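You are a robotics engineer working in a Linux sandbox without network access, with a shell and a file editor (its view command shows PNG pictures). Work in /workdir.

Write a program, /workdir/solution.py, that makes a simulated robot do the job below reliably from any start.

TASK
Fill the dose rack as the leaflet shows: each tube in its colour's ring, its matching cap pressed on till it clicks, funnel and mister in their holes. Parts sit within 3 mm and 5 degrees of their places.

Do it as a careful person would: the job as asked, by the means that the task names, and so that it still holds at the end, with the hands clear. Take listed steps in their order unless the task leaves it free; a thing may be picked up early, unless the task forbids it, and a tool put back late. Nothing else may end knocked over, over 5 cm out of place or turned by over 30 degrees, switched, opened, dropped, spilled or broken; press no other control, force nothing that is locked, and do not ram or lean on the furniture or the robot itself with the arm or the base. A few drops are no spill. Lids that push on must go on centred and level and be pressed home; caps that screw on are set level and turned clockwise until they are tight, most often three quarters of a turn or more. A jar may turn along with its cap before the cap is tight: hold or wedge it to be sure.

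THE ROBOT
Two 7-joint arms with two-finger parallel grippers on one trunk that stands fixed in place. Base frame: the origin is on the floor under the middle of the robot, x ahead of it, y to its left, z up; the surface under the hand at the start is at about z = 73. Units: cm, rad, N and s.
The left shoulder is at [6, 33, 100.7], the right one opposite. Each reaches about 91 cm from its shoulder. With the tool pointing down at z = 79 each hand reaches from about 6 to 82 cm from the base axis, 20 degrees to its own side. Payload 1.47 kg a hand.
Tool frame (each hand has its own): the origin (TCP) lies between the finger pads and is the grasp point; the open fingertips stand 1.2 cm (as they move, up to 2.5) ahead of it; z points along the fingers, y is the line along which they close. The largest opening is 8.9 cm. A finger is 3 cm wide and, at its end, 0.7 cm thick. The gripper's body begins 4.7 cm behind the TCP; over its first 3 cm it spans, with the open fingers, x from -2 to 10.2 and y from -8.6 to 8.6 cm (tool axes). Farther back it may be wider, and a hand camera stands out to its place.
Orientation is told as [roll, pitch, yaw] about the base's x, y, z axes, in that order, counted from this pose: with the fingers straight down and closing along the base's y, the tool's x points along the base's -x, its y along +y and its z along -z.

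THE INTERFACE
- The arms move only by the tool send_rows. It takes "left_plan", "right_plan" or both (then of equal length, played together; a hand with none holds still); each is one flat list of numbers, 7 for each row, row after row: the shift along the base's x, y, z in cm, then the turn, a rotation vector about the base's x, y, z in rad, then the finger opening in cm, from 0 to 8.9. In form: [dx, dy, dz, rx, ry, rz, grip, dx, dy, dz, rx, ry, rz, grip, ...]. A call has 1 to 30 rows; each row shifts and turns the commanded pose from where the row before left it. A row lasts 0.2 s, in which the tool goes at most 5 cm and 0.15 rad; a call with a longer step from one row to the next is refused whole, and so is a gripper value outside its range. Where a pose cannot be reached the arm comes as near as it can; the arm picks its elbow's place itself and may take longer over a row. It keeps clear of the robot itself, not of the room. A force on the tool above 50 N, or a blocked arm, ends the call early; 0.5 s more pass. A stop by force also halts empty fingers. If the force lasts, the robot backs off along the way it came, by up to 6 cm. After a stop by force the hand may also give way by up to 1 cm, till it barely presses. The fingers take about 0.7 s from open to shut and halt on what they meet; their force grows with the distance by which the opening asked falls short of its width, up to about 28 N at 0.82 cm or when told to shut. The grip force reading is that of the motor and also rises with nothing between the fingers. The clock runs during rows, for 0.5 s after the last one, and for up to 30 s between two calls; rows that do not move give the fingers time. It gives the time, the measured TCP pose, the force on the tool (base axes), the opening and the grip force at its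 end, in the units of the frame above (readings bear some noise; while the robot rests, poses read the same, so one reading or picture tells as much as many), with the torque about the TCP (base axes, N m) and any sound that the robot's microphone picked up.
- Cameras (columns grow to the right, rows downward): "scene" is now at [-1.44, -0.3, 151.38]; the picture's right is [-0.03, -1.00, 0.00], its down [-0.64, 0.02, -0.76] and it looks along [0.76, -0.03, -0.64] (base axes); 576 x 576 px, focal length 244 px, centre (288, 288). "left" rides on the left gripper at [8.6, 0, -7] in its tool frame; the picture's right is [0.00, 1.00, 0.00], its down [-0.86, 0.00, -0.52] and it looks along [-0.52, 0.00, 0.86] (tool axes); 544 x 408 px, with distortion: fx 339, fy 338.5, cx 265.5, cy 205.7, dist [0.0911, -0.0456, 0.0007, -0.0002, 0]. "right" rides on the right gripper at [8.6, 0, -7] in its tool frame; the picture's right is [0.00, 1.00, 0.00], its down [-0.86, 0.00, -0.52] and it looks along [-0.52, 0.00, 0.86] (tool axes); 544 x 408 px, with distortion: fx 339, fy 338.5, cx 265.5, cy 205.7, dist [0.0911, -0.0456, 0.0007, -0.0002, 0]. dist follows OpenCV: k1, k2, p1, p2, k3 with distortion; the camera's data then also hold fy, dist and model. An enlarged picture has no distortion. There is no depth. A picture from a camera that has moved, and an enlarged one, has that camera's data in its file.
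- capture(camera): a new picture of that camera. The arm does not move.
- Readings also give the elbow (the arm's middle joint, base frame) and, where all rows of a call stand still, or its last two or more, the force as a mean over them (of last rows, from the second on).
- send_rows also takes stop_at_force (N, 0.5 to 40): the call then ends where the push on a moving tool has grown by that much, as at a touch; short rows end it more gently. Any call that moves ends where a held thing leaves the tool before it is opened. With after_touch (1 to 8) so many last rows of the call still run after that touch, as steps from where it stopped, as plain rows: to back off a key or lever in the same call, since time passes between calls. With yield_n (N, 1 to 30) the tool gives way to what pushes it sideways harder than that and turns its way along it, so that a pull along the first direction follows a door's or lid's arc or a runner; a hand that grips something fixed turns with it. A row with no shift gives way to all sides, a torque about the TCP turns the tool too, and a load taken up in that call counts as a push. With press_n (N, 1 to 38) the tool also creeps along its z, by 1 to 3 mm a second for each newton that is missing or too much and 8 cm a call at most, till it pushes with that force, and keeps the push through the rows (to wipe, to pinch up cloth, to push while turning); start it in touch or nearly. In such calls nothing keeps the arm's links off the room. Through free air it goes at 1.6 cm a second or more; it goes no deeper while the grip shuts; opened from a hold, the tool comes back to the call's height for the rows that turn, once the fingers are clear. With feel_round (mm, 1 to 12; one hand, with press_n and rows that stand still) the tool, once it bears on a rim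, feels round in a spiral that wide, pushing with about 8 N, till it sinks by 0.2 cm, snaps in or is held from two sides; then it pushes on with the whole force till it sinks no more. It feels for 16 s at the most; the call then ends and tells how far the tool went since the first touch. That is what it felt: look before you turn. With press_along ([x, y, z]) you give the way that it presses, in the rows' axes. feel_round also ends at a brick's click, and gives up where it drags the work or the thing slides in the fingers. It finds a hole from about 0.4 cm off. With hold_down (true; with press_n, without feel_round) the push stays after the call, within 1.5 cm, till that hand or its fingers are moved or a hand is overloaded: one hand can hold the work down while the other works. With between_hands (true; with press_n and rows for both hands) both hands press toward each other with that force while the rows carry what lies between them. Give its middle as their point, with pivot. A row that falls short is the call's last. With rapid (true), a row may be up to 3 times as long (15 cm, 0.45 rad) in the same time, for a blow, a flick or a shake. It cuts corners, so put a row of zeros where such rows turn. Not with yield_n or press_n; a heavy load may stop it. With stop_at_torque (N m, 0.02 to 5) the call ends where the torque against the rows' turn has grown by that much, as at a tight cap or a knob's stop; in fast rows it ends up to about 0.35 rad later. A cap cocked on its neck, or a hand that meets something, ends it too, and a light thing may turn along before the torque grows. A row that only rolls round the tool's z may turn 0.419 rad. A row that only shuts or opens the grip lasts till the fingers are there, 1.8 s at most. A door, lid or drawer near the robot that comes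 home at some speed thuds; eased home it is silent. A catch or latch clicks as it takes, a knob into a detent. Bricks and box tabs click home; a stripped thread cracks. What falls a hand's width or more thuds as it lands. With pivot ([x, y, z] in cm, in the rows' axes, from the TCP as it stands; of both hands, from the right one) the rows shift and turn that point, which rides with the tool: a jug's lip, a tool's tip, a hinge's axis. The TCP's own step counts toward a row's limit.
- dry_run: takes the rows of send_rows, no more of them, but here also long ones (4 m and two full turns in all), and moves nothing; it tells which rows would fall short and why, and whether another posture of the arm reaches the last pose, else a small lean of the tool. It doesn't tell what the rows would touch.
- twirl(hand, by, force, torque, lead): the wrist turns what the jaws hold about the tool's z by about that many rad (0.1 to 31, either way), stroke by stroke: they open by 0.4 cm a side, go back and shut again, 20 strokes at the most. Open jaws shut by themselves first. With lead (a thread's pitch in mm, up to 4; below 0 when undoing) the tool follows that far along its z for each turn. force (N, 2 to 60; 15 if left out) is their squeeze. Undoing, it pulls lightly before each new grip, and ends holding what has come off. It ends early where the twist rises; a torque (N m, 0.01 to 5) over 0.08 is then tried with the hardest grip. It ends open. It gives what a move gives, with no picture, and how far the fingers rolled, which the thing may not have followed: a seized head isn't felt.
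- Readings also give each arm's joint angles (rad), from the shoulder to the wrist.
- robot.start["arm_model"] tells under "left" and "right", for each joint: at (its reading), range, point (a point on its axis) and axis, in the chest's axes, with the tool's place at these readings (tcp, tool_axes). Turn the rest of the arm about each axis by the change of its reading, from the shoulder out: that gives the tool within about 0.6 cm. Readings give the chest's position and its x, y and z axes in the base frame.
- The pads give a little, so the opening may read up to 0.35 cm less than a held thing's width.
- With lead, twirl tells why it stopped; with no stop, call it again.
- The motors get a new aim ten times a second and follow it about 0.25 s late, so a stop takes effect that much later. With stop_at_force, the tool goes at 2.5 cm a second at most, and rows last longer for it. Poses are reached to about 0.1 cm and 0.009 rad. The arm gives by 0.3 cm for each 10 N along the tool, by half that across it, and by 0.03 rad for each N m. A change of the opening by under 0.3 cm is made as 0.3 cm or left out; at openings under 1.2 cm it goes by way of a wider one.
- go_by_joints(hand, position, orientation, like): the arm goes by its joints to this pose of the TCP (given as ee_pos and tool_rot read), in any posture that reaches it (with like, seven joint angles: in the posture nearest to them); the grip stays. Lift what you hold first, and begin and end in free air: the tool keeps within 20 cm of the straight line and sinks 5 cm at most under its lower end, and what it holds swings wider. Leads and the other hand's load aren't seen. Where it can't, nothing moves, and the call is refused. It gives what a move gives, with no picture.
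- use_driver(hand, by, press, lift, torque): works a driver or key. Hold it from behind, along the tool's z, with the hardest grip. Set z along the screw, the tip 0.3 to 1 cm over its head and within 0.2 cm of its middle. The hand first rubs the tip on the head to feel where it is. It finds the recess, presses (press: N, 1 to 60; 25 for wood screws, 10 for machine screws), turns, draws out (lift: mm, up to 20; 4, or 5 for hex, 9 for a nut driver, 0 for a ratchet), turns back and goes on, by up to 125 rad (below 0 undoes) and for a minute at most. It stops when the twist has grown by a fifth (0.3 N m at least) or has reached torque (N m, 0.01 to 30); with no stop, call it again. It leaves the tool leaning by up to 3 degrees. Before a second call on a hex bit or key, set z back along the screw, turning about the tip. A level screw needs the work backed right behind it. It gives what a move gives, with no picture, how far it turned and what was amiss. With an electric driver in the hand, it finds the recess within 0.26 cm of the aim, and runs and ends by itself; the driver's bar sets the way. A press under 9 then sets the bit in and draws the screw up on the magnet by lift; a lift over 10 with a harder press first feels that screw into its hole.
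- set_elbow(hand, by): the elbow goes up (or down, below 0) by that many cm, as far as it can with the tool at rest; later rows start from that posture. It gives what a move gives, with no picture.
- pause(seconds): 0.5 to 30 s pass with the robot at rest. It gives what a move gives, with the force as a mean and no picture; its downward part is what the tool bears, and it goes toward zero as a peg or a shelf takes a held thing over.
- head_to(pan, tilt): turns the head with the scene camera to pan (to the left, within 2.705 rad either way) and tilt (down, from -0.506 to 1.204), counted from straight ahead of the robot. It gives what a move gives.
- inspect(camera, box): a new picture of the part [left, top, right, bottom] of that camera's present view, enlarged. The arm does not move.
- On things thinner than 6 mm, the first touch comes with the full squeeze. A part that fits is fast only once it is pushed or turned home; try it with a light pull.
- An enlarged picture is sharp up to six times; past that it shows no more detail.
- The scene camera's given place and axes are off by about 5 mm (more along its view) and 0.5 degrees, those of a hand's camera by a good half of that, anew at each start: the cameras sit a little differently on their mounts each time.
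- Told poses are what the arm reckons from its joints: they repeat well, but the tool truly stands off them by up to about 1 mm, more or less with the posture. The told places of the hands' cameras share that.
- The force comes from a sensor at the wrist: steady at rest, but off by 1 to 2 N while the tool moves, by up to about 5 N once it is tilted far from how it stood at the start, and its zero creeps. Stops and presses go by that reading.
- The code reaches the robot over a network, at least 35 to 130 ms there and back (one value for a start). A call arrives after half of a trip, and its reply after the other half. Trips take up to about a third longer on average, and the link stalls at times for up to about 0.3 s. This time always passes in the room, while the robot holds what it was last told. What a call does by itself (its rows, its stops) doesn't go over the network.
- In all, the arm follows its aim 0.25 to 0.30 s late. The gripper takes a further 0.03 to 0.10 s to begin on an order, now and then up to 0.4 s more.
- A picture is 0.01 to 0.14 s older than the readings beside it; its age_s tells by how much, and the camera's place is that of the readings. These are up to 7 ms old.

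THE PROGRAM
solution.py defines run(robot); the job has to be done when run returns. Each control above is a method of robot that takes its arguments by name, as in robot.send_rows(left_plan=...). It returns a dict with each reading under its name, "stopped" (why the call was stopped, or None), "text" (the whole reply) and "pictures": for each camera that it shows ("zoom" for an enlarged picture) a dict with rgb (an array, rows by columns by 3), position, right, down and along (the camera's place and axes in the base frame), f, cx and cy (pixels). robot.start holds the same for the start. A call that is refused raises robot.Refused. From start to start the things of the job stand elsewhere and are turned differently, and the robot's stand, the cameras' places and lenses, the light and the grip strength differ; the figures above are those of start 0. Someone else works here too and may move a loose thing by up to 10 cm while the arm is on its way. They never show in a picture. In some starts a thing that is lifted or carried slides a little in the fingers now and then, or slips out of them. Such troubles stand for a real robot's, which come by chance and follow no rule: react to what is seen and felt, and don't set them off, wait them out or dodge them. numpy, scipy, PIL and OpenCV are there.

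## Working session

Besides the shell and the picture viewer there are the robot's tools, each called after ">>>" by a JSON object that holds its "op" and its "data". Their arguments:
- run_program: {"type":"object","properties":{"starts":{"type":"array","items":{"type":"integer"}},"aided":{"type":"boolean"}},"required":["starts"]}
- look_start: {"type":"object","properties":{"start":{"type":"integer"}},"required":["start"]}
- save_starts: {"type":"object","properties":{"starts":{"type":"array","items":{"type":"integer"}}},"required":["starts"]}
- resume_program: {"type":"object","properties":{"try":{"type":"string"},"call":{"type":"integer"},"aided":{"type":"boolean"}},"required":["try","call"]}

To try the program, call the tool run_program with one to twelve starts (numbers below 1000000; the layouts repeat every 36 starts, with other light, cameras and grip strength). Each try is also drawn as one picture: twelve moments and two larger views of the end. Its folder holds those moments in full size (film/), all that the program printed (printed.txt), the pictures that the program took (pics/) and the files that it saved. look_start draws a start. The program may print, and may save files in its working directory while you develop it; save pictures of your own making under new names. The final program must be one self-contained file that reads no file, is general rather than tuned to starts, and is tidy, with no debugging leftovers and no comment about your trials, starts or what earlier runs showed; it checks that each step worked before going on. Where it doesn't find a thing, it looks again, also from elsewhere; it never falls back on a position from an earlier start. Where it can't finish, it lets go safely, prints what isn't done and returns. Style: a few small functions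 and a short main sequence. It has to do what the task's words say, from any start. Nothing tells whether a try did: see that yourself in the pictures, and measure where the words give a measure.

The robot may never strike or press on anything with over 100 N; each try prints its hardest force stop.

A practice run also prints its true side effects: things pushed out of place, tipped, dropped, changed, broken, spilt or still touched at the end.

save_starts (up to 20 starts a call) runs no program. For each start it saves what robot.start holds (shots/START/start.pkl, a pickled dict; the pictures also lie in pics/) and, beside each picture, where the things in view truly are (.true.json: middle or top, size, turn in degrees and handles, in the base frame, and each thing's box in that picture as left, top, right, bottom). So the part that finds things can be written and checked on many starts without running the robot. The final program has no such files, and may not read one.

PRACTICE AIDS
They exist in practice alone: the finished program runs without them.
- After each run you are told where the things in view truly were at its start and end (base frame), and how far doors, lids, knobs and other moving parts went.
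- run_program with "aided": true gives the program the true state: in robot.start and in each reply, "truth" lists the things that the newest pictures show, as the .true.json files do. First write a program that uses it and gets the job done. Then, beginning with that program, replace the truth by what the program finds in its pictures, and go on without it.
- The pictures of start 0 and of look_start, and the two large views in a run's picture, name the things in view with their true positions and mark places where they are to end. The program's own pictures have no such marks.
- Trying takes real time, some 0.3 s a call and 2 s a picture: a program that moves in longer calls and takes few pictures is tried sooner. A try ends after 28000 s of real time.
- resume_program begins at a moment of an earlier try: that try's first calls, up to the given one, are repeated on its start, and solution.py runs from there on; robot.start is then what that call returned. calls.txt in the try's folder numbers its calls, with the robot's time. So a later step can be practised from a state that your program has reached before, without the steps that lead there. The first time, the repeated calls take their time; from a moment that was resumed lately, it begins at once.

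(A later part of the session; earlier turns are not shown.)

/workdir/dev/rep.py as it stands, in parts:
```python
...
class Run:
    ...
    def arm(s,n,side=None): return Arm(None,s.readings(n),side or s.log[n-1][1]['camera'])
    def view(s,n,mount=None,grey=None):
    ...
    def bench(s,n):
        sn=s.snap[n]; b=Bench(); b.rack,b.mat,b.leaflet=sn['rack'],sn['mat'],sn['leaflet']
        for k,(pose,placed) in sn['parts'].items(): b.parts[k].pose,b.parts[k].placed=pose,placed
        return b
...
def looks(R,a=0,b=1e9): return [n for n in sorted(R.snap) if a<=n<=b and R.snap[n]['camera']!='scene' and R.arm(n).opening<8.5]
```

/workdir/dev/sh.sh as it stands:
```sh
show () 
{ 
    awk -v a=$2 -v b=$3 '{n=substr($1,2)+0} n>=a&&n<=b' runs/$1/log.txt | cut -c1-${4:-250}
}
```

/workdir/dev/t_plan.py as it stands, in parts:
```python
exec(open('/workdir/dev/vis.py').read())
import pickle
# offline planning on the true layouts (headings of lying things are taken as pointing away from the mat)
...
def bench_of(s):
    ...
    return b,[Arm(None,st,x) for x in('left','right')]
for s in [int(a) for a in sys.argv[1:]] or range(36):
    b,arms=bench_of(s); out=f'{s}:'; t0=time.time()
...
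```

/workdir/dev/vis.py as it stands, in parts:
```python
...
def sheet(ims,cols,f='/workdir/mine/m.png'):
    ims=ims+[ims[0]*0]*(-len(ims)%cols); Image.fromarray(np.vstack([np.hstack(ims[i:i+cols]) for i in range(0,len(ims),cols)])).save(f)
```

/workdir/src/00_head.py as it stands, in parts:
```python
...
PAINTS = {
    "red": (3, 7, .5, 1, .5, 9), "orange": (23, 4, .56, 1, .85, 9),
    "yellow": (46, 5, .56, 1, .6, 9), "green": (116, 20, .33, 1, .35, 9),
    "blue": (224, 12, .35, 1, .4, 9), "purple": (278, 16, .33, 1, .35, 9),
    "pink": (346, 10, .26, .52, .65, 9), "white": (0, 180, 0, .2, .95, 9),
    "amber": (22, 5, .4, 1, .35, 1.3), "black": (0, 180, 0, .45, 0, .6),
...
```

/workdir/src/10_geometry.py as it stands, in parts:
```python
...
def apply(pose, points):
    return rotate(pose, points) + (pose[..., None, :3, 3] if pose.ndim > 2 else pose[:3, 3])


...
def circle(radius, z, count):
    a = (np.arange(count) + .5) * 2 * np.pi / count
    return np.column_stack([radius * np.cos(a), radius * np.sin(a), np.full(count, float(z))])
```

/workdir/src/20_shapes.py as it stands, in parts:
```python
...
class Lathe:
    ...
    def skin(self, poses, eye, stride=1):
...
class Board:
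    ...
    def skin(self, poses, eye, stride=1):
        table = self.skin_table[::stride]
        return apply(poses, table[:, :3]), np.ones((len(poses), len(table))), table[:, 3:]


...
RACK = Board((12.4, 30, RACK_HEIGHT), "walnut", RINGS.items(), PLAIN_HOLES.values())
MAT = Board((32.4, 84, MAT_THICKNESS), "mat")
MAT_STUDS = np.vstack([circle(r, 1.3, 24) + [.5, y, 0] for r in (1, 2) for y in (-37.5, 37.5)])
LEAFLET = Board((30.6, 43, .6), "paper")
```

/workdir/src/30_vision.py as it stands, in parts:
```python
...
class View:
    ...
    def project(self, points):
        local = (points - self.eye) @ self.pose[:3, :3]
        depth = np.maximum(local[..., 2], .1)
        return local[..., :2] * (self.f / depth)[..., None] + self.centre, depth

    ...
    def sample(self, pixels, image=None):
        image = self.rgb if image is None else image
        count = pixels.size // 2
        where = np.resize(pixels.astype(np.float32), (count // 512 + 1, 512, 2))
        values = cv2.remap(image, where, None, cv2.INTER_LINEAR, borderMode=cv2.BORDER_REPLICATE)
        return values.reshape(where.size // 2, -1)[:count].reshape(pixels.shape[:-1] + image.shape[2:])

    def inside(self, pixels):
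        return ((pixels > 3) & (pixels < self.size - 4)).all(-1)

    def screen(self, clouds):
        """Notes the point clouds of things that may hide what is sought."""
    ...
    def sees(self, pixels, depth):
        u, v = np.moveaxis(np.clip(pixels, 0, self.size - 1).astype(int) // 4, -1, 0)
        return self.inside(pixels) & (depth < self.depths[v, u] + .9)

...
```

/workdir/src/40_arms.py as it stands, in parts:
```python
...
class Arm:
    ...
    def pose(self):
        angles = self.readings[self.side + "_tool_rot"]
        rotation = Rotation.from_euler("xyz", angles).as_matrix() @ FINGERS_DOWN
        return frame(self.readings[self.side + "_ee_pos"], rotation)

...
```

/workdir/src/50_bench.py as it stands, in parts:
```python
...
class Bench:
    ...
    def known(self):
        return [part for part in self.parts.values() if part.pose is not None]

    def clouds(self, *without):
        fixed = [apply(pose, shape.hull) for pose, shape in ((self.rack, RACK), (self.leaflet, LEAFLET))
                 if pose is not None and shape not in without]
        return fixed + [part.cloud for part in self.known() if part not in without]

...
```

```bash
cd /workdir && cat > /tmp/a.py <<'E'
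exec(open('/workdir/dev/rep.py').read())
import matplotlib
E
python -c "import matplotlib" ; cat > /tmp/a.py <<'E'
exec(open('/workdir/dev/rep.py').read())
for name,a,b in (('010_start9',0,135),('010_start9',436,470)):
    R=Run(name); last={}
    for i,(n,kw,r) in enumerate(R.log):
        if a<=i<=b and n=='send_rows':
            h='left' if 'left_plan' in kw else 'right'; p=np.array(r[h+'_ee_pos'])
            if h not in last or np.linalg.norm(p-last[h])>14:
                print(i+1,h[0],p.round(),np.array(r[h+'_joint angles']),np.round(r[h+'_elbow']),'SHORT' if 'out of reach' in r['text'] else '')
            last[h]=p
E
python /tmp/a.py
```

```text
1 l [ 32.  54. 102.] [ 0.29 -0.72 -0.74  2.33 -0.47  1.41 -1.04] [ -9.  41. 125.] 
2 r [ 32. -54. 102.] [-0.15 -0.55 -0.43  2.35 -0.23  1.31  1.72] [ -6. -33. 128.] 
8 l [57. -8. 95.] [ 0.83  0.45 -0.2   1.6   0.17  0.84 -0.23] [ 18.  21. 125.] 
16 l [ 32.  54. 102.] [-0.07 -0.57 -0.48  2.35 -0.27  1.32 -1.24] [ -6.  35. 128.] 
18 r [57. -8. 95.] [ 0.41  0.31  0.16  1.73 -0.38  1.07  1.53] [ 18. -27. 127.] 
26 r [ 32. -54. 102.] [-0.36 -0.52 -0.26  2.35 -0.13  1.29 -0.08] [ -4. -31. 129.] 
32 l [57. -8. 95.] [ 0.49  0.44  0.2   1.61 -0.07  0.82 -0.09] [ 21.  24. 125.] 
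40 l [ 32.  54. 102.] [-0.46 -0.5  -0.18  2.35 -0.09  1.29 -1.41] [ -3.  30. 129.] 
42 r [57. -8. 95.] [ 0.07  0.35  0.56  1.72 -0.52  1.13  1.62] [ 20. -29. 127.] 
50 r [ 32. -54. 102.] [-0.85 -0.5   0.14  2.35  0.07  1.28 -0.13] [  0. -25. 129.] 
55 l [ 67.  21. 104.] [-0.04  0.32  0.22  1.5   0.1   1.1  -0.66] [ 20.  32. 127.] 
57 l [ 32.  54. 102.] [-0.52 -0.5  -0.13  2.35 -0.06  1.28 -0.61] [ -3.  29. 129.] 
59 r [ 67. -27. 104.] [-0.39  0.42  0.74  1.44 -0.55  1.29  1.2 ] [ 22. -36. 126.] 
61 r [ 32. -54. 102.] [-0.97 -0.51  0.24  2.35  0.12  1.28  1.08] [  1. -24. 129.] 
63 l [67. 33. 86.] [-0.15  0.49  0.13  1.73  0.1   0.83 -0.98] [ 24.  35. 124.] 
68 l [ 59. -13.  95.] [ 0.59  0.73  0.21  1.09 -0.17  1.16  0.14] [ 25.  19. 119.] 
76 l [ 32.  54. 102.] [-0.23 -0.53 -0.36  2.35 -0.18  1.3   0.35] [ -5.  32. 128.] 
81 l [ 67.  21. 104.] [ 0.26  0.32 -0.14  1.49  0.24  1.12 -0.74] [ 20.  30. 127.] 
83 l [ 32.  54. 102.] [-0.14 -0.56 -0.44  2.35 -0.23  1.31 -0.52] [ -6.  34. 128.] 
85 r [ 67. -27. 105.] [-0.42  0.43  0.78  1.43 -0.57  1.3   1.21] [ 22. -36. 126.] 
87 r [ 32. -54. 102.] [-0.99 -0.52  0.25  2.35  0.13  1.29  1.08] [  2. -24. 129.] 
89 l [ 67.  21. 104.] [ 0.26  0.32 -0.15  1.48  0.23  1.13 -0.73] [ 20.  30. 127.] 
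95 l [ 55.  16. 102.] [ 0.41  0.14 -0.07  1.72 -0.01  1.29 -1.81] [ 15.  30. 129.] 
98 l [ 32.  54. 102.] [-0.1  -0.56 -0.47  2.35 -0.24  1.32 -1.27] [ -6.  34. 128.] 
100 r [ 67. -27. 104.] [-0.41  0.43  0.77  1.43 -0.56  1.3   1.21] [ 22. -36. 126.] 
106 r [ 57. -35. 102.] [-0.83  0.16  0.86  1.76 -0.13  1.28  1.96] [ 14. -36. 129.] 
109 r [ 32. -54. 102.] [-1.08 -0.52  0.32  2.35  0.17  1.3   1.33] [  3. -23. 129.] 
111 r [ 62. -26.  87.] [-0.43  0.52  0.64  1.76 -0.36  0.98 -0.84] [ 24. -38. 124.] 
116 r [60. -7. 95.] [ 0.1   0.47  0.45  1.5  -0.22  1.22  1.23] [ 23. -29. 125.] 
124 r [ 32. -54. 102.] [-0.54 -0.5  -0.11  2.35 -0.06  1.28  1.34] [ -2. -29. 129.] 
129 r [ 76. -34.  86.] [-0.15  0.76  0.2   1.3  -0.16  0.92  0.03] [ 30. -36. 118.] 
136 r [ 32. -54. 102.] [-0.54 -0.5  -0.12  2.35 -0.06  1.28  0.06] [ -2. -29. 129.] 
441 l [ 40. -28.  90.] [ 0.85  0.88  0.63  1.15 -1.03  1.3  -1.35] [ 20.  12. 116.] 
447 l [ 49. -12.  91.] [ 0.33  0.38  0.51  1.93 -0.3   0.51  0.83] [ 19.  26. 126.] 
450 l [ 32.  54. 102.] [-0.54 -0.5  -0.12  2.35 -0.05  1.28  1.55] [ -2.  29. 129.] 
455 l [ 34. -21.  90.] [0.52 0.81 0.63 1.25 0.06 1.37 1.23] [ 25.  18. 118.] 
460 l [ 32.  54. 102.] [-0.54 -0.5  -0.12  2.35 -0.06  1.28  1.21] [ -2.  29. 129.] 
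465 l [ 33. -11.  91.] [ 0.7   0.24  0.33  1.93 -0.09  0.99 -1.26] [ 14.  24. 128.] 
471 l [53. -2. 90.] [ 0.49  0.45  0.17  1.64 -0.09  1.05 -1.54] [ 21.  24. 125.] Traceback (most recent call last):
  File "<string>", line 1, in <module>
    import matplotlib
ModuleNotFoundError: No module named 'matplotlib'
```

```bash
cd /workdir && cat > /tmp/a.py <<'E'
exec(open('/workdir/dev/rep.py').read())
for name,a,b in (('010_start10',0,200),):
    R=Run(name); last={}
    for i,(n,kw,r) in enumerate(R.log):
        if a<=i<=b and n=='send_rows':
            h='left' if 'left_plan' in kw else 'right'; p=np.array(r[h+'_ee_pos'])
            if h=='left' and (h not in last or np.linalg.norm(p-last[h])>14):
                print(i+1,h[0],p.round(),np.array(r[h+'_joint angles']),np.round(r[h+'_elbow']),'SHORT' if 'out of reach' in r['text'] else '')
            last[h]=p
for name in ('009_start0','010_start3','010_start9','010_start10'):
    R=Run(name)
    for h in('left','right'):
        Q=np.array([r[h+'_joint angles'] for n,kw,r in R.log if n=='send_rows' and h+'_plan' in kw]); P=np.array([r[h+'_ee_pos'] for n,kw,r in R.log if n=='send_rows' and h+'_plan' in kw])
        pk=abs(P[:,1])>53
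        print(name,h,'start',R.start[h+'_joint angles'][:3],'q1 park',Q[pk,0].min(),Q[pk,0].max(),'all',Q.min(0),Q.max(0))
E
python /tmp/a.py
```

```text
1 l [ 32.  54. 102.] [ 0.05 -0.61 -0.58  2.34 -0.32  1.34 -1.19] [ -7.  36. 127.] 
8 l [ 51. -15.  94.] [ 0.65  0.46  0.2   1.6  -0.13  0.82  0.11] [ 19.  22. 125.] 
16 l [ 32.  54. 102.] [ 0.22 -0.68 -0.69  2.33 -0.42  1.39  1.91] [ -8.  40. 126.] 
31 l [ 67.  21. 104.] [ 0.86  0.47 -0.94  1.46  0.61  1.23 -0.94] [ 20.  24. 125.] 
33 l [ 32.  54. 102.] [ 0.47 -0.84 -0.82  2.31 -0.58  1.5  -0.37] [-10.  45. 123.] 
39 l [65. 29. 87.] [ 0.73  0.7  -0.85  1.61  0.57  1.1  -0.52] [ 25.  22. 121.] 
44 l [53. -8. 95.] [ 1.34  0.76 -0.98  1.31  0.62  1.39  1.08] [ 15.  12. 120.] 
52 l [ 32.  54. 102.] [ 1.9   0.56 -2.68  2.35  0.24  1.31  0.77] [  4.  21. 128.] 
69 l [ 67.  21. 104.] [ 2.6  -0.44 -2.27  1.5  -0.21  1.11 -0.47] [ 21.  38. 126.] 
71 l [ 32.  54. 102.] [ 1.91  0.55 -2.7   2.34  0.23  1.31 -0.7 ] [  4.  22. 128.] 
77 l [ 62. -13.  87.] [ 1.55  1.06 -1.04  1.6   1.03  0.39 -0.23] [ 11.   6. 113.] 
79 l [ 32.  54. 102.] [ 1.88  0.56 -2.68  2.35  0.25  1.31 -0.47] [  5.  21. 128.] 
100 l [ 67.  21. 104.] [ 2.52 -0.48 -2.15  1.49 -0.29  1.13 -0.43] [ 22.  39. 125.] 
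102 l [ 32.  54. 102.] [ 1.84  0.57 -2.64  2.34  0.27  1.33 -0.69] [  5.  21. 128.] 
147 l [73. 28. 86.] [ 2.66 -0.85 -2.33  1.41 -0.72  1.    0.47] [ 29.  41. 117.] 
152 l [ 48. -11.  95.] [ 3.06 -1.08 -1.61  1.39 -0.99  1.55 -0.66] [ 32.  30. 114.] SHORT
164 l [74. 28. 84.] [ 2.5  -1.15 -1.92  1.36 -1.19  1.2   0.64] [ 31.  45. 111.] 
167 l [ 32.  54. 102.] [ 0.7  -1.05 -0.89  2.29 -0.75  1.66  1.4 ] [-10.  52. 118.] 
172 l [ 67.  21. 104.] [ 2.35 -0.99 -1.5   1.42 -0.98  1.43 -0.09] [ 27.  47. 117.] 
174 l [ 32.  54. 102.] [ 0.8  -1.16 -0.9   2.27 -0.82  1.75  0.73] [ -9.  54. 115.] 
180 l [72. 28. 86.] [ 2.61 -1.16 -1.91  1.15 -1.05  1.46  0.54] [ 32.  43. 111.] 
185 l [35. -3. 91.] [ 2.84 -1.13 -1.44  1.91 -1.04  1.65 -0.98] [ 33.  36. 114.] 
190 l [ 32.  54. 102.] [ 1.02 -1.4  -0.87  2.24 -0.96  1.98 -0.02] [ -6.  59. 109.] 
195 l [38.  0. 86.] [ 2.5  -1.69 -1.49  1.87 -0.81  1.51 -1.37] [32. 46. 98.] 
200 l [ 37. -12.  95.] [ 3.06 -0.98 -1.58  1.64 -0.94  1.53 -1.08] [ 31.  30. 117.] SHORT
009_start0 left start [1.072, -0.52, -0.41] q1 park -2.609 0.152 all [-3.08 -1.7  -0.65  0.36 -1.22  0.72 -2.56] [1.06 1.19 2.46 2.38 1.69 2.17 2.24]
009_start0 right start [1.435, -0.503, -0.836] q1 park -1.194 1.929 all [-1.19 -1.56 -2.71  0.96 -1.4   0.41 -1.83] [3.06 1.16 1.28 2.36 0.67 2.15 2.58]
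010_start3 left start [0.658, -0.377, -0.272] q1 park -0.682 -0.147 all [-0.68 -0.55 -0.43  1.11 -0.81  0.5  -1.75] [0.62 0.89 0.64 2.4  0.4  1.42 2.16]
010_start3 right start [1.412, -0.515, -0.864] q1 park -2.587 0.347 all [-2.59 -1.11 -0.77  0.74 -1.74  0.62 -1.56] [0.64 1.75 2.58 2.39 0.52 2.31 2.8 ]
010_start9 left start [1.333, -0.447, -0.951] q1 park -0.543 0.712 all [-0.54 -1.05 -1.61  0.64 -1.12  0.51 -2.  ] [2.34 1.12 0.84 2.37 0.62 1.68 1.93]
010_start9 right start [-0.215, 0.145, -0.518] q1 park -2.416 0.091 all [-2.42 -1.19 -0.67  1.07 -1.06  0.61 -2.26] [1.24 1.07 2.24 2.4  0.97 1.8  2.15]
010_start10 left start [0.923, -0.436, -0.473] q1 park 0.051 1.934 all [ 0.05 -1.73 -2.71  1.15 -1.62  0.39 -1.81] [3.07 1.06 0.57 2.4  1.03 1.98 1.91]
010_start10 right start [-1.278, 0.527, 1.763] q1 park -2.747 -0.546 all [-2.75 -0.93 -0.11  1.15 -1.2   0.5  -2.4 ] [0.23 1.21 2.62 2.42 1.12 1.79 2.17]
```

```bash
cd /workdir && for r in 004 005 006; do echo == $r; grep -i -n "press\|snap\|stop" runs/${r}_start0/printed.txt | cut -c1-260 | head -24; done; . dev/sh.sh; show 010_start10 450 460 330;  show 010_start3 136 142 300
```

```text
== 004
22:{'stopped': None, 'time': 1.4, 'left_ee_pos': [35.02, 30.08, 105.0], 'left_tool_rot': [-0.002, 0.0, 0.0], 'left_ft_force': [-0.1, 0.5, -0.3], 'left_torque': [-0.07, -0.01, 0.0], 'left_opening': 8.88, 'left_grasp_force': 0.0, 'left_joint angles': [0.906, -0.
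== 005
4:stopped stopped in row 17 (right hand): the force on the tool changed by as much as was asked; the commanded pose now lies on the row's line, as far along as the tool got
8:stopped stopped in row 13 (right hand): the force on the tool changed by as much as was asked; the commanded pose now lies on the row's line, as far along as the tool got
12:stopped stopped in row 11 (right hand): the force on the tool changed by as much as was asked; the commanded pose now lies on the row's line, as far along as the tool got
16:stopped stopped in row 11 (right hand): the force on the tool changed by as much as was asked; the commanded pose now lies on the row's line, as far along as the tool got
20:stopped stopped in row 10 (right hand): the force on the tool changed by as much as was asked; the commanded pose now lies on the row's line, as far along as the tool got
24:stopped stopped in row 10 (right hand): the force on the tool changed by as much as was asked; the commanded pose now lies on the row's line, as far along as the tool got
28:stopped stopped in row 10 (right hand): the force on the tool changed by as much as was asked; the commanded pose now lies on the row's line, as far along as the tool got
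== 006
15:stopped stopped in row 12 (right hand): the force on the tool changed by as much as was asked; the commanded pose now lies on the row's line, as far along as the tool got
16:    stopped in row 12 (right hand): the force on the tool changed by as much as was asked; the commanded pose now lies on the row's line, as far along as the tool got ["stopped in row 12 (right hand): the force on the tool changed by as much as was asked; t
26:stopped stopped in row 10 (right hand): the force on the tool changed by as much as was asked; the commanded pose now lies on the row's line, as far along as the tool got
27:    stopped in row 10 (right hand): the force on the tool changed by as much as was asked; the commanded pose now lies on the row's line, as far along as the tool got ["stopped in row 10 (right hand): the force on the tool changed by as much as was asked; t
49:    None ['heard: snap']
[451 t850 r1278]   grip True [-0.05  0.05  2.94] tilt179.6 az-166 0.48 | [-0.71  0.05  3.43] tilt177.0 az-1 0.55 |
[451 t850 r1278]   rack r [ 51.4  -13.77  77.6 ] tilt0.1 az169 0.9
[451 t850 r1278]   seat [52.81 -7.69 83.1 ] tilt0.3 az174 held [52.35 -7.36 86.52] tilt3.4 az-26
[453 t852 r1282]    send r {'stop_at_force': 4}  [53.24, -7.95, 87.8] F [-0.7, -0.1, -0.8] o 3.85 []
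[454 t852 r1283]   grip True [-0.66  0.05  3.41] tilt177.0 az-0 0.53 | [-1.67  0.03  4.74] tilt153.1 az180 0.60 |
[454 t852 r1283]   rack r [ 51.38 -13.77  77.6 ] tilt0.2 az162 0.85
[454 t852 r1283]   seat [52.79 -7.69 83.1 ] tilt0.3 az170 held [52.06 -7.14 82.99] tilt29.7 az146
[456 t857 r1291]    send r {'stop_at_force': 4}  [55.79, -9.71, 86.2] F [-0.4, 0.0, 1.7] o 3.85 []
[457 t859 r1295]    send r {'press_n': 16}  [56.13, -9.63, 86.18] F [-0.2, -2.2, 16.3] o 3.85 []
[458 t860 r1299]    send r {'press_n': 27} STOP [57.64, -10.7, 85.16] F [-0.4, 1.2, -2.1] o 3.43 ['stops so far: 1, the hardest at 177 N', 'stopped in row 5 (right hand): the force on the tool passed its limit at 177 N (the readings are from after the stop); the commanded pose is now the m']
[459 t863 r1302]    send r {'press_n': 38}  [57.63, -10.83, 80.32] F [-1.1, 0.1, 2.4] o 0.0 ['stops so far: 1, the hardest at 177 N']
[459 t863 r1302]   INSERT False gap -6.57 [54.96 -8.88 76.54] tilt5.3 az157
[460 t864 r1304]    send r {}  [57.6, -10.82, 80.2] F [-1.4, 0.2, 0.4] o 5.19 ['stops so far: 1, the hardest at 177 N']
[137 t246 r305]    send r {'stop_at_force': 4} STOP [59.68, -8.07, 86.06] F [0.0, 0.3, 0.6] o 3.87 []
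[138 t248 r310]    send r {'press_n': 16}  [59.78, -7.89, 86.01] F [-3.7, -1.5, 16.0] o 3.87 []
[139 t250 r315]    send r {'press_n': 27}  [59.79, -7.83, 85.86] F [-7.0, -3.7, 26.8] o 3.87 ['heard: snap']
[139 t250 r315]   INSERT True gap -0.07 [59.89 -7.65 82.89] tilt0.9 az151
```

```bash
cd /workdir && sed -n 28,60p runs/006_start0/printed.txt | cut -c1-300; grep -h "press_n\|feel_round" runs/009_start0/log.txt runs/010*/log.txt | grep -v "out of reach" | cut -c1-200 | head -50
```

```text
touch right 37.4 [64.51, -7.18, 86.04] [-0.005, -0.004, -0.295] F [0.5, -0.3, 1.5] o 3.89 27.4
   TRUE [([64.5, -7.2, 84.1], 0, [83.1, 85.2])]
   TRUE [([64.6, -7.2, 79.5], 1, [75.3, 83.7])]
    None []
step right 38.4 [64.56, -7.2, 86.02] [-0.005, -0.004, -0.295] F [0.7, -0.3, 3.3] o 3.89 28.1
   TRUE [([64.5, -7.2, 84.1], 0, [83.1, 85.1])]
    None []
step right 39.2 [64.55, -7.19, 86.01] [-0.003, -0.005, -0.295] F [0.4, -0.6, 4.5] o 3.89 27.8
   TRUE [([64.5, -7.2, 84.1], 0, [83.1, 85.1])]
    None []
step right 40.0 [64.56, -7.19, 86.02] [-0.003, -0.005, -0.295] F [0.1, -0.3, 5.6] o 3.89 27.5
   TRUE [([64.5, -7.2, 84.1], 0, [83.1, 85.1])]
    None []
step right 40.9 [64.61, -7.17, 86.02] [-0.001, -0.005, -0.295] F [-0.3, -0.8, 8.2] o 3.89 27.7
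   TRUE [([64.6, -7.1, 84.1], 0, [83.1, 85.1])]
    None []
step right 41.8 [64.6, -7.15, 86.01] [-0.002, -0.007, -0.295] F [-0.1, -0.7, 9.5] o 3.89 27.9
   TRUE [([64.6, -7.1, 84.1], 0, [83.1, 85.1])]
    None []
step right 42.6 [64.67, -7.18, 85.99] [0.0, -0.009, -0.295] F [-0.8, -0.7, 11.8] o 3.89 28.1
   TRUE [([64.6, -7.1, 84.1], 0, [83.1, 85.1])]
    None ['heard: snap']
step right 43.4 [64.67, -7.2, 85.9] [-0.003, -0.007, -0.295] F [-1.6, -2.0, 12.9] o 3.89 27.8
   TRUE [([64.6, -7.2, 84.0], 0, [83.0, 85.0])]
    None []
step right 44.3 [64.67, -7.19, 85.9] [-0.003, -0.007, -0.295] F [-3.0, -2.3, 15.2] o 3.89 27.4
   TRUE [([64.6, -7.1, 84.0], 0, [83.0, 85.0])]
    None []
step right 45.1 [64.68, -7.19, 85.9] [-0.003, -0.007, -0.295] F [-3.7, -2.6, 16.5] o 3.89 27.4
   TRUE [([64.6, -7.1, 84.0], 0, [83.0, 85.0])]
    None []
step right 46.0 [64.7, -7.18, 85.9] [-0.003, -0.009, -0.295] F [-5.2, -3.2, 19.3] o 3.89 27.4
   TRUE [([64.7, -7.1, 84.0], 0, [83.0, 85.0])]
[94 t213 r165]    send r {'press_n': 8, 'feel_round': 4}  [64.39, -7.61, 81.64] F [-5.8, -7.2, 10.9] o 3.57 ['the right tool went since the first touch: [-0.16, -0.09, -0.06]']
[105 t247 r208]    send r {'press_n': 8, 'feel_round': 4}  [64.4, -6.82, 81.66] F [-0.1, -0.6, 6.9] o 3.57 ['the right tool went since the first touch: [-0.04, 0.3, -0.04]']
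[117 t281 r251]    send r {'press_n': 8, 'feel_round': 4}  [64.57, -7.63, 81.63] F [-5.5, -6.8, 9.8] o 3.57 ['the right tool went since the first touch: [-0.03, -0.06, -0.03]']
[161 t356 r318]    send r {'press_n': 8, 'feel_round': 4} STOP [64.18, -6.15, 81.99] F [-0.4, -0.1, 0.4] o 3.59 ['the right tool went since the first touch: [0.19, -0.53, -1.91]', 'stopped in row 8 (r
[220 t466 r404]    send r {'press_n': 8, 'feel_round': 4} STOP [63.46, -0.21, 82.18] F [-0.2, -0.5, 0.9] o 3.57 ['the right tool went since the first touch: [0.13, -0.15, -2.02]', 'stopped in row 8 (r
[623 t1107 r1040]    send l {'press_n': 15}  [64.45, -7.13, 85.92] F [-3.5, 4.5, 14.8] o 3.84
[624 t1110 r1044]    send l {'press_n': 25}  [64.59, -7.38, 85.82] F [-4.5, 4.2, 24.5] o 3.84 ['heard: snap']
[645 t1141 r1075]    send l {'press_n': 15}  [64.57, -1.74, 85.94] F [-3.6, 3.9, 14.8] o 3.89 ['heard: snap']
[730 t1312 r1247]    send l {'press_n': 8, 'feel_round': 4}  [56.51, -2.43, 83.65] F [4.6, -6.4, 5.3] o 3.57 ['the left tool went since the first touch: [0.35, 0.38, -0.23]']
[1264 t2139 r2269]    send r {'press_n': 15}  [58.72, -1.54, 86.03] F [-4.1, -2.4, 14.7] o 3.89 ['heard: snap']
[1291 t2185 r2311]    send l {'press_n': 8, 'feel_round': 4} STOP [58.22, -18.67, 80.9] F [-0.8, 1.3, -0.9] o 2.16 ['the left tool went since the first touch: [-0.36, 0.48, -2.21]', 'stopped in row 8 
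[1301 t2202 r2330]    send l {'press_n': 8, 'feel_round': 4} STOP [58.36, -18.9, 80.96] F [-1.4, 1.5, -1.3] o 2.16 ['the left tool went since the first touch: [-0.14, 0.25, -2.15]', 'stopped in row 8 
[208 t400 r561]    send l {'press_n': 8, 'feel_round': 4}  [37.87, -11.97, 86.2] F [0.4, -0.5, -0.3] o 3.52 []
[233 t448 r636]    send l {'press_n': 8, 'feel_round': 4}  [37.64, -11.86, 86.64] F [0.4, -0.4, -0.4] o 3.52 []
[258 t493 r710]    send l {'press_n': 8, 'feel_round': 4}  [38.01, -11.91, 86.6] F [0.4, -0.5, -0.5] o 3.52 []
[283 t542 r789]    send l {'press_n': 8, 'feel_round': 4}  [38.53, -11.98, 86.35] F [0.4, -0.4, -0.6] o 3.52 []
[308 t589 r867]    send l {'press_n': 8, 'feel_round': 4}  [37.65, -11.93, 86.62] F [0.4, -0.3, -0.7] o 3.52 []
[333 t636 r943]    send l {'press_n': 8, 'feel_round': 4}  [37.85, -11.92, 86.34] F [0.3, -0.5, -0.7] o 3.52 []
[358 t683 r1018]    send l {'press_n': 8, 'feel_round': 4}  [37.72, -11.88, 86.68] F [0.3, -0.4, -0.5] o 3.52 []
[383 t730 r1093]    send l {'press_n': 8, 'feel_round': 4}  [38.03, -11.87, 86.54] F [0.1, -0.3, -0.3] o 3.56 []
[408 t777 r1166]    send l {'press_n': 8, 'feel_round': 4}  [37.9, -11.89, 86.48] F [0.2, -0.4, -0.2] o 3.52 []
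[433 t824 r1240]    send l {'press_n': 8, 'feel_round': 4}  [37.86, -11.88, 86.52] F [0.4, -0.4, -0.2] o 3.52 []
[457 t859 r1295]    send r {'press_n': 16}  [56.13, -9.63, 86.18] F [-0.2, -2.2, 16.3] o 3.85 []
[458 t860 r1299]    send r {'press_n': 27} STOP [57.64, -10.7, 85.16] F [-0.4, 1.2, -2.1] o 3.43 ['stops so far: 1, the hardest at 177 N', 'stopped in row 5 (right hand): the force on the tool passed 
[459 t863 r1302]    send r {'press_n': 38}  [57.63, -10.83, 80.32] F [-1.1, 0.1, 2.4] o 0.0 ['stops so far: 1, the hardest at 177 N']
[486 t906 r1355]    send r {'press_n': 16}  [48.13, -10.08, 85.92] F [-5.3, -2.0, 16.1] o 3.87 ['heard: snap', 'stops so far: 1, the hardest at 177 N']
[529 t986 r1479]    send l {'press_n': 16}  [44.62, -14.68, 85.77] F [-5.4, 3.5, 14.6] o 3.81 ['stops so far: 1, the hardest at 177 N']
[530 t988 r1484]    send l {'press_n': 27}  [44.85, -14.77, 85.67] F [-5.4, 4.2, 25.9] o 3.85 ['stops so far: 1, the hardest at 177 N']
[531 t990 r1490]    send l {'press_n': 38}  [45.06, -14.66, 84.84] F [-5.6, 7.0, 30.3] o 3.85 ['heard: snap', 'stops so far: 1, the hardest at 177 N']
[138 t248 r310]    send r {'press_n': 16}  [59.78, -7.89, 86.01] F [-3.7, -1.5, 16.0] o 3.87 []
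[139 t250 r315]    send r {'press_n': 27}  [59.79, -7.83, 85.86] F [-7.0, -3.7, 26.8] o 3.87 ['heard: snap']
[158 t279 r357]    send r {'press_n': 16}  [59.76, -1.97, 85.92] F [-3.0, -2.0, 14.6] o 3.87 ['heard: snap']
[197 t335 r442]    send l {'press_n': 8, 'feel_round': 4} STOP [59.7, 4.08, 86.28] F [-0.5, 0.6, 1.3] o 3.83 ['the left tool went since the first touch: [-0.1, -0.38, -0.57]', 'stopped in row 8 (left 
[198 t337 r447]    send l {'press_n': 16}  [59.91, 4.03, 86.26] F [-3.8, 2.3, 15.0] o 3.83 []
[199 t339 r452]    send l {'press_n': 27}  [59.89, 3.97, 86.13] F [-8.3, 4.8, 25.9] o 3.83 ['heard: snap']
[377 t615 r901]    send l {'press_n': 16}  [59.77, 9.01, 86.06] F [-4.0, 3.4, 15.0] o 3.87 []
[378 t617 r907]    send l {'press_n': 27}  [59.82, 8.88, 85.89] F [-8.4, 4.4, 26.7] o 3.87 ['heard: snap']
[206 t436 r565]    send r {'press_n': 16}  [59.56, -7.14, 85.9] F [-3.8, -2.8, 17.8] o 3.88 ['heard: snap']
[225 t465 r608]    send r {'press_n': 16}  [59.33, 4.51, 85.95] F [-2.5, -2.8, 15.6] o 3.84 []
[226 t468 r613]    send r {'press_n': 27}  [59.43, 4.51, 85.84] F [-6.2, -6.6, 26.8] o 3.84 ['heard: snap']
[415 t738 r1058]    send r {'press_n': 16}  [53.79, -13.02, 85.98] F [-3.4, -2.0, 15.5] o 3.88 ['heard: snap']
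[434 t769 r1103]    send r {'press_n': 16}  [53.57, -7.29, 85.88] F [-2.8, -2.0, 14.0] o 3.84 ['heard: snap']
[525 t918 r1320]    send l {'press_n': 16}  [53.65, -1.64, 85.98] F [-3.8, 1.9, 15.1] o 3.84 ['heard: snap']
[812 t1368 r2001]    send l {'press_n': 10}  [53.19, -19.32, 81.13] F [-4.5, 3.4, 9.7] o 2.16 []
```

```bash
cd /workdir && cat > /tmp/a.py <<'E'
exec(open('/workdir/dev/rep.py').read())
out={}
def stats(v,shape,P,key):
    pts,w,paint=shape.skin(P[None],v.eye); px,d=v.project(pts); ok=((w>.15)&v.sees(px,d))[0]
    hsv=cv2.cvtColor(v.sample(px[0]).reshape(1,-1,3),cv2.COLOR_RGB2HSV)[0]
    ax=np.linalg.inv(P); 
    for name,pt in PAINTS.items():
        m=ok&(paint==pt).all(1)
        if m.sum()>5 and name not in('plug','glass'):
            h=(hsv[m,0]-pt[0]+180)%360-180+pt[0]; out.setdefault((name,key),[]).extend(np.c_[h,hsv[m,1:]][np.random.permutation(m.sum())[:20]])
for name,lim in (('010_start3',600),('010_start9',840),('010_start10',630)):
    R=Run(name)
    for n in looks(R,0,lim):
        v=R.view(n); B=R.bench(n); a=R.arm(n); nm,grip,_,_=R.snap[n]['trip']; part=B.parts[nm]
        held=abs(a.opening-2*part.band[0])<.4
        if held:
            if nm=='white cap' and name=='010_start10' and n>451: continue
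            part.pose=v.tool@np.linalg.inv(grip)
        for p in B.known():
            if v.inside(v.project(p.centre)[0]) and v.project(p.centre)[1]<25:
                v.screen(B.clouds(p)+v.fingers); stats(v,p.shape,p.pose,'held' if held and p is part else 'near')
for k,v in sorted(out.items()):
    q=np.percentile(v,[10,25,50,75,90],axis=0).T; print(f'{k[0]:7}{k[1]:5} n{len(v):4} h',q[0].round(),'s',q[1],'v',q[2],PAINTS[k[0]])
E
time python /tmp/a.py
```

```text
amber  held  n  80 h [18. 21. 23. 24. 26.] s [0.72 0.81 0.87 0.93 0.95] v [0.28 0.37 0.43 0.49 0.54] (22, 5, 0.4, 1, 0.35, 1.3)
amber  near  n  54 h [19. 20. 22. 24. 26.] s [0.52 0.59 0.68 0.76 0.81] v [0.27 0.32 0.4  0.54 0.62] (22, 5, 0.4, 1, 0.35, 1.3)
beans  held  n 833 h [19. 21. 23. 25. 31.] s [0.29 0.41 0.55 0.69 0.82] v [0.18 0.22 0.27 0.36 0.43] (0, 180, 0, 1, 0, 0.55)
beans  near  n1404 h [14. 21. 25. 31. 35.] s [0.28 0.46 0.59 0.72 0.86] v [0.17 0.24 0.33 0.43 0.54] (0, 180, 0, 1, 0, 0.55)
black  held  n  52 h [18. 22. 27. 32. 36.] s [0.3  0.37 0.44 0.5  0.57] v [0.05 0.07 0.1  0.13 0.15] (0, 180, 0, 0.45, 0, 0.6)
black  near  n  41 h [12. 19. 26. 29. 32.] s [0.1  0.15 0.38 0.47 0.56] v [0.16 0.18 0.23 0.35 0.44] (0, 180, 0, 0.45, 0, 0.6)
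blue   held  n 620 h [221. 222. 225. 237. 318.] s [0.1  0.25 0.5  0.59 0.65] v [0.39 0.47 0.54 0.71 0.85] (224, 12, 0.35, 1, 0.4, 9)
blue   near  n 752 h [221. 222. 224. 228. 245.] s [0.3  0.45 0.55 0.62 0.65] v [0.34 0.4  0.56 0.91 1.16] (224, 12, 0.35, 1, 0.4, 9)
green  held  n1144 h [ 95. 108. 115. 118. 119.] s [0.35 0.46 0.56 0.59 0.64] v [0.2  0.35 0.5  0.7  0.88] (116, 20, 0.33, 1, 0.35, 9)
green  near  n2608 h [ 88. 104. 113. 116. 119.] s [0.38 0.44 0.5  0.58 0.63] v [0.32 0.47 0.75 0.99 1.08] (116, 20, 0.33, 1, 0.35, 9)
metal  held  n  20 h [22. 25. 26. 29. 31.] s [0.14 0.18 0.22 0.37 0.4 ] v [0.42 0.5  0.64 0.71 0.82] (0, 180, 0, 0.3, 0.3, 9)
metal  near  n 265 h [24. 27. 30. 33. 37.] s [0.11 0.16 0.19 0.23 0.43] v [0.39 0.53 0.66 0.82 1.07] (0, 180, 0, 0.3, 0.3, 9)
mirror held  n  20 h [26. 28. 29. 33. 35.] s [0.15 0.19 0.23 0.35 0.4 ] v [0.52 0.57 0.65 0.71 0.74] (0, 180, 0, 0.5, 0.3, 9)
mirror near  n 246 h [31. 32. 33. 35. 38.] s [0.14 0.16 0.26 0.48 0.53] v [0.31 0.39 0.5  0.65 0.82] (0, 180, 0, 0.5, 0.3, 9)
orange held  n 260 h [20. 22. 23. 24. 25.] s [0.61 0.81 0.87 0.89 0.92] v [0.47 0.74 0.96 1.18 1.34] (23, 4, 0.56, 1, 0.85, 9)
orange near  n2070 h [21. 22. 23. 24. 25.] s [0.71 0.77 0.85 0.88 0.9 ] v [0.7  0.89 1.24 1.49 1.7 ] (23, 4, 0.56, 1, 0.85, 9)
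pink   held  n 180 h [350. 351. 355. 357. 359.] s [0.42 0.43 0.44 0.46 0.47] v [0.54 0.73 0.9  0.98 1.27] (346, 10, 0.26, 0.52, 0.65, 9)
pink   near  n 592 h [348. 349. 352. 356. 363.] s [0.34 0.39 0.43 0.45 0.47] v [0.71 0.92 1.19 1.59 1.77] (346, 10, 0.26, 0.52, 0.65, 9)
purple held  n 239 h [276. 280. 285. 292. 303.] s [0.41 0.49 0.53 0.57 0.58] v [0.32 0.4  0.46 0.56 0.8 ] (278, 16, 0.33, 1, 0.35, 9)
purple near  n1486 h [276. 278. 283. 297. 325.] s [0.35 0.42 0.47 0.54 0.58] v [0.33 0.44 0.67 1.01 1.11] (278, 16, 0.33, 1, 0.35, 9)
red    held  n 923 h [4. 5. 6. 7. 8.] s [0.66 0.75 0.79 0.81 0.82] v [0.54 0.62 0.71 0.79 0.92] (3, 7, 0.5, 1, 0.5, 9)
red    near  n 479 h [ 3.  4.  5.  7. 10.] s [0.52 0.65 0.76 0.82 0.84] v [0.56 0.69 0.9  1.43 1.61] (3, 7, 0.5, 1, 0.5, 9)
white  held  n 180 h [25. 26. 29. 31. 34.] s [0.12 0.18 0.22 0.27 0.29] v [0.54 0.87 0.98 1.05 1.15] (0, 180, 0, 0.2, 0.95, 9)
white  near  n 694 h [27. 29. 31. 33. 34.] s [0.13 0.14 0.17 0.3  0.35] v [0.69 0.8  1.04 1.24 1.41] (0, 180, 0, 0.2, 0.95, 9)
yellow held  n 370 h [39. 40. 41. 42. 43.] s [0.62 0.71 0.83 0.87 0.9 ] v [0.6  0.71 0.84 0.98 1.16] (46, 5, 0.56, 1, 0.6, 9)
yellow near  n 896 h [39. 40. 41. 42. 43.] s [0.73 0.77 0.84 0.89 0.91] v [0.55 0.75 0.92 1.05 1.25] (46, 5, 0.56, 1, 0.6, 9)
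real	0m14.239s
user	0m13.637s
sys	0m0.672s
```

```bash
cd /workdir && sed -i 's/^for s in \[int(a)/clearing0=clearing_trip\nif os.environ.get("NOCLEAR"): clearing_trip=lambda *a: None\nif __name__=="__main__":\n  for s in [int(a)/; s/^import pickle/import pickle,os/' dev/t_plan.py && (NOCLEAR=1 timeout 500 python dev/t_plan.py 1 2 4 5 6 7 8 12 13 16 18 > /tmp/p1.txt 2>&1 & NOCLEAR=1 timeout 500 python dev/t_plan.py 19 20 21 25 26 27 28 30 31 33 > /tmp/p2.txt 2>&1; wait); cat /tmp/p1.txt /tmp/p2.txt | sed -E 's/\| [a-z]+ cap [lr] c[0-9.]+ b-?[0-9]+ //g; s/\| [a-z]+ cap [lr] c[0-9.]+ b-?[0-9]+$//' | cut -c1-420
```

```text
4s 1: FAIL['mister']
4s 2: | mister r c5.0 b-30 | funnel r c7.0 b-90->spot[36.  1.]t72 | funnel r c3.2 b-20
5s 4: FAIL['mister']
7s 5: FAIL['purple tube'] | blue tube r c8.0 b-90->spot[33.  4.]t90 | blue tube r c4.0 b-50 
5s 6: | green tube l c6.5 b90->spot[31. -2.]t90 | green tube l c3.8 b-40 FAIL['funnel']
7s 7: | white tube l c6.0 b-90->spot[ 30. -14.]t90 | white tube l c3.4 b-40 | green tube l c13.2 b140->spot[34. -7.]t90 | green tube l c6.2 b50->spot[ 32. -10.]t0 
3s 8: | white tube l c3.1 b-40 
4s 12: | white tube l c3.6 b-50 
7s 13: FAIL['orange tube'] 
5s 16: | green tube l c6.4 b90->spot[31. -2.]t90 | green tube l c3.8 b-40 
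5s 18: | white tube l c3.4 b-50 FAIL['green tube'] | funnel r c6.2 b90->spot[34.  2.]t72
5s 19: | white tube l c6.9 b90->spot[34. 20.]t90 | white tube r c3.0 b-40 
9s 20: | blue tube r c7.9 b90->spot[33.  4.]t90 | blue tube r c4.0 b-50 | red tube r c9.3 b-90->spot[33.  4.]t90 | red tube r c5.0 b-40 FAIL['mister']
6s 21: FAIL['purple tube'] FAIL['mister']
8s 25: FAIL['blue tube'] 
4s 26: FAIL['funnel']
7s 27: FAIL['green tube'] FAIL['pink cap'] | funnel r c6.9 b-90->spot[35. -7.]t72 | funnel r c3.5 b-20
12s 28: FAIL['purple tube'] FAIL['purple cap', 'green cap'] FAIL['blue tube'] FAIL['yellow cap'] FAIL['mister']
5s 30: | green tube l c6.4 b90->spot[31. -2.]t90 | green tube l c3.8 b-40 
25s 31: | green tube l c7.3 b90->spot[30. 13.]t90 | green tube r c3.4 b-40 FAIL['white tube', 'orange tube', 'purple tube'] FAIL['pink tube', 'blue tube', 'yellow tube'] FAIL['pink cap', 'blue cap', 'red cap'] FAIL['mister'] FAIL['funnel']
5s 33: FAIL['purple tube'] 
```

```bash
cd /workdir && cat > dev/topview.py <<'E'
def topview(b,size=560,title='',extra=()):
    k=size/100.; im=np.full((int(size*.72),size,3),70,np.uint8)
    def px(p): p=np.atleast_2d(p); return np.c_[(50-p[:,1])*k,(95-p[:,0])*k].astype(np.int32)
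    for pose,sh,c in((b.mat,MAT,(190,160,110)),(b.leaflet,LEAFLET,(230,230,230)),(b.rack,RACK,(110,60,40))):
        cv2.fillConvexPoly(im,cv2.convexHull(px(apply(pose,sh.hull))),c)
    for q in px(apply(b.mat,MAT_STUDS)): cv2.circle(im,tuple(q),1,(0,0,0),-1)
    C=dict(white=(255,255,255),orange=(255,130,0),purple=(160,60,220),green=(0,170,0),pink=(255,150,190),blue=(40,80,255),yellow=(255,230,0),red=(230,0,0),mister=(120,60,0),funnel=(150,150,170))
    for p in b.known():
        h=cv2.convexHull(px(p.cloud)); cv2.fillConvexPoly(im,h,C[p.name.split()[0]]); cv2.polylines(im,[h],True,(0,0,0) if 'cap' not in p.name else (90,90,90),2 if 'cap' not in p.name else 1)
        if p.pose[2,2]<.9: cv2.circle(im,tuple(px(p.pose[:3,3])[0]),3,(0,0,0),-1)
    for pts in extra:
        for q in px(pts): cv2.circle(im,tuple(q),1,(0,255,255),-1)
    cv2.putText(im,title,(4,16),0,.55,(0,255,255),1,cv2.LINE_AA); return im
E
cat > /tmp/a.py <<'E'
__name__='x'
exec(open('/workdir/dev/t_plan.py').read()); exec(open('/workdir/dev/topview.py').read())
np.set_printoptions(precision=1,suppress=True)
ims=[]
for s in (1,4,5,6,13,18,20,21,25,26,27,28,31,33,7):
    b,arms=bench_of(s); ims.append(topview(b,560,str(s)))
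    print(s,[(p.name,p.centre,round(np.degrees(np.arccos(p.pose[2,2]))),round(np.degrees(np.arctan2(p.pose[1,2],p.pose[0,2])))) for p in b.known() if p.pose[2,2]<.8])
sheet(ims,3)
E
python /tmp/a.py | sed 's/array//g'
```

```text
1 [('mister', ([85.8, 36.8, 73.7]), 90, -2)]
4 [('mister', ([75.8, 33.8, 73.7]), 90, 91)]
5 [('purple tube', ([ 81.6, -17.4,  74.2]), 90, -4), ('blue tube', ([ 82.4, -23. ,  74.8]), 90, 88)]
6 [('green tube', ([70.6, 49.7, 74.1]), 90, 92), ('funnel', ([ 74.8, -44. ,  72.9]), 72, -87)]
13 [('orange tube', ([ 87.7, -27. ,  74.2]), 90, 1)]
18 [('white tube', ([66.3, 39.4, 74.6]), 90, 92), ('green tube', ([82.3, 27.8, 74.2]), 90, -1), ('funnel', ([ 61.8, -52.7,  73.2]), 72, -48)]
20 [('blue tube', ([ 82.1, -22.3,  74.8]), 90, 90), ('red tube', ([ 82.4, -15.5,  74.8]), 90, 90), ('mister', ([80.8, 34. , 73.7]), 90, 0)]
21 [('purple tube', ([ 83.4, -40.5,  74.1]), 90, -2), ('mister', ([66.9, 33.5, 73.7]), 90, 93)]
25 [('blue tube', ([ 82. , -13.4,  74.3]), 90, 5)]
26 [('funnel', ([ 59.4, -44. ,  72.7]), 72, -129)]
27 [('green tube', ([87.5, 36.1, 74.2]), 90, 3), ('funnel', ([ 74.1, -42.5,  73.7]), 72, -67)]
28 [('purple tube', ([ 87.3, -12.2,  74.2]), 90, 2), ('blue tube', ([ 88. , -19.7,  74.2]), 90, 2), ('mister', ([68.9, 54.1, 73.7]), 90, 87)]
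31 [('green tube', ([74. , 41. , 74.2]), 90, 88), ('funnel', ([ 69.6, -54.3,  72.7]), 72, 52)]
33 [('purple tube', ([ 82.2, -21.2,  74.8]), 90, 0)]
7 [('white tube', ([70.5, 51.2, 74.2]), 90, 89), ('green tube', ([81.5, 37.5, 74.8]), 90, 3)]
```

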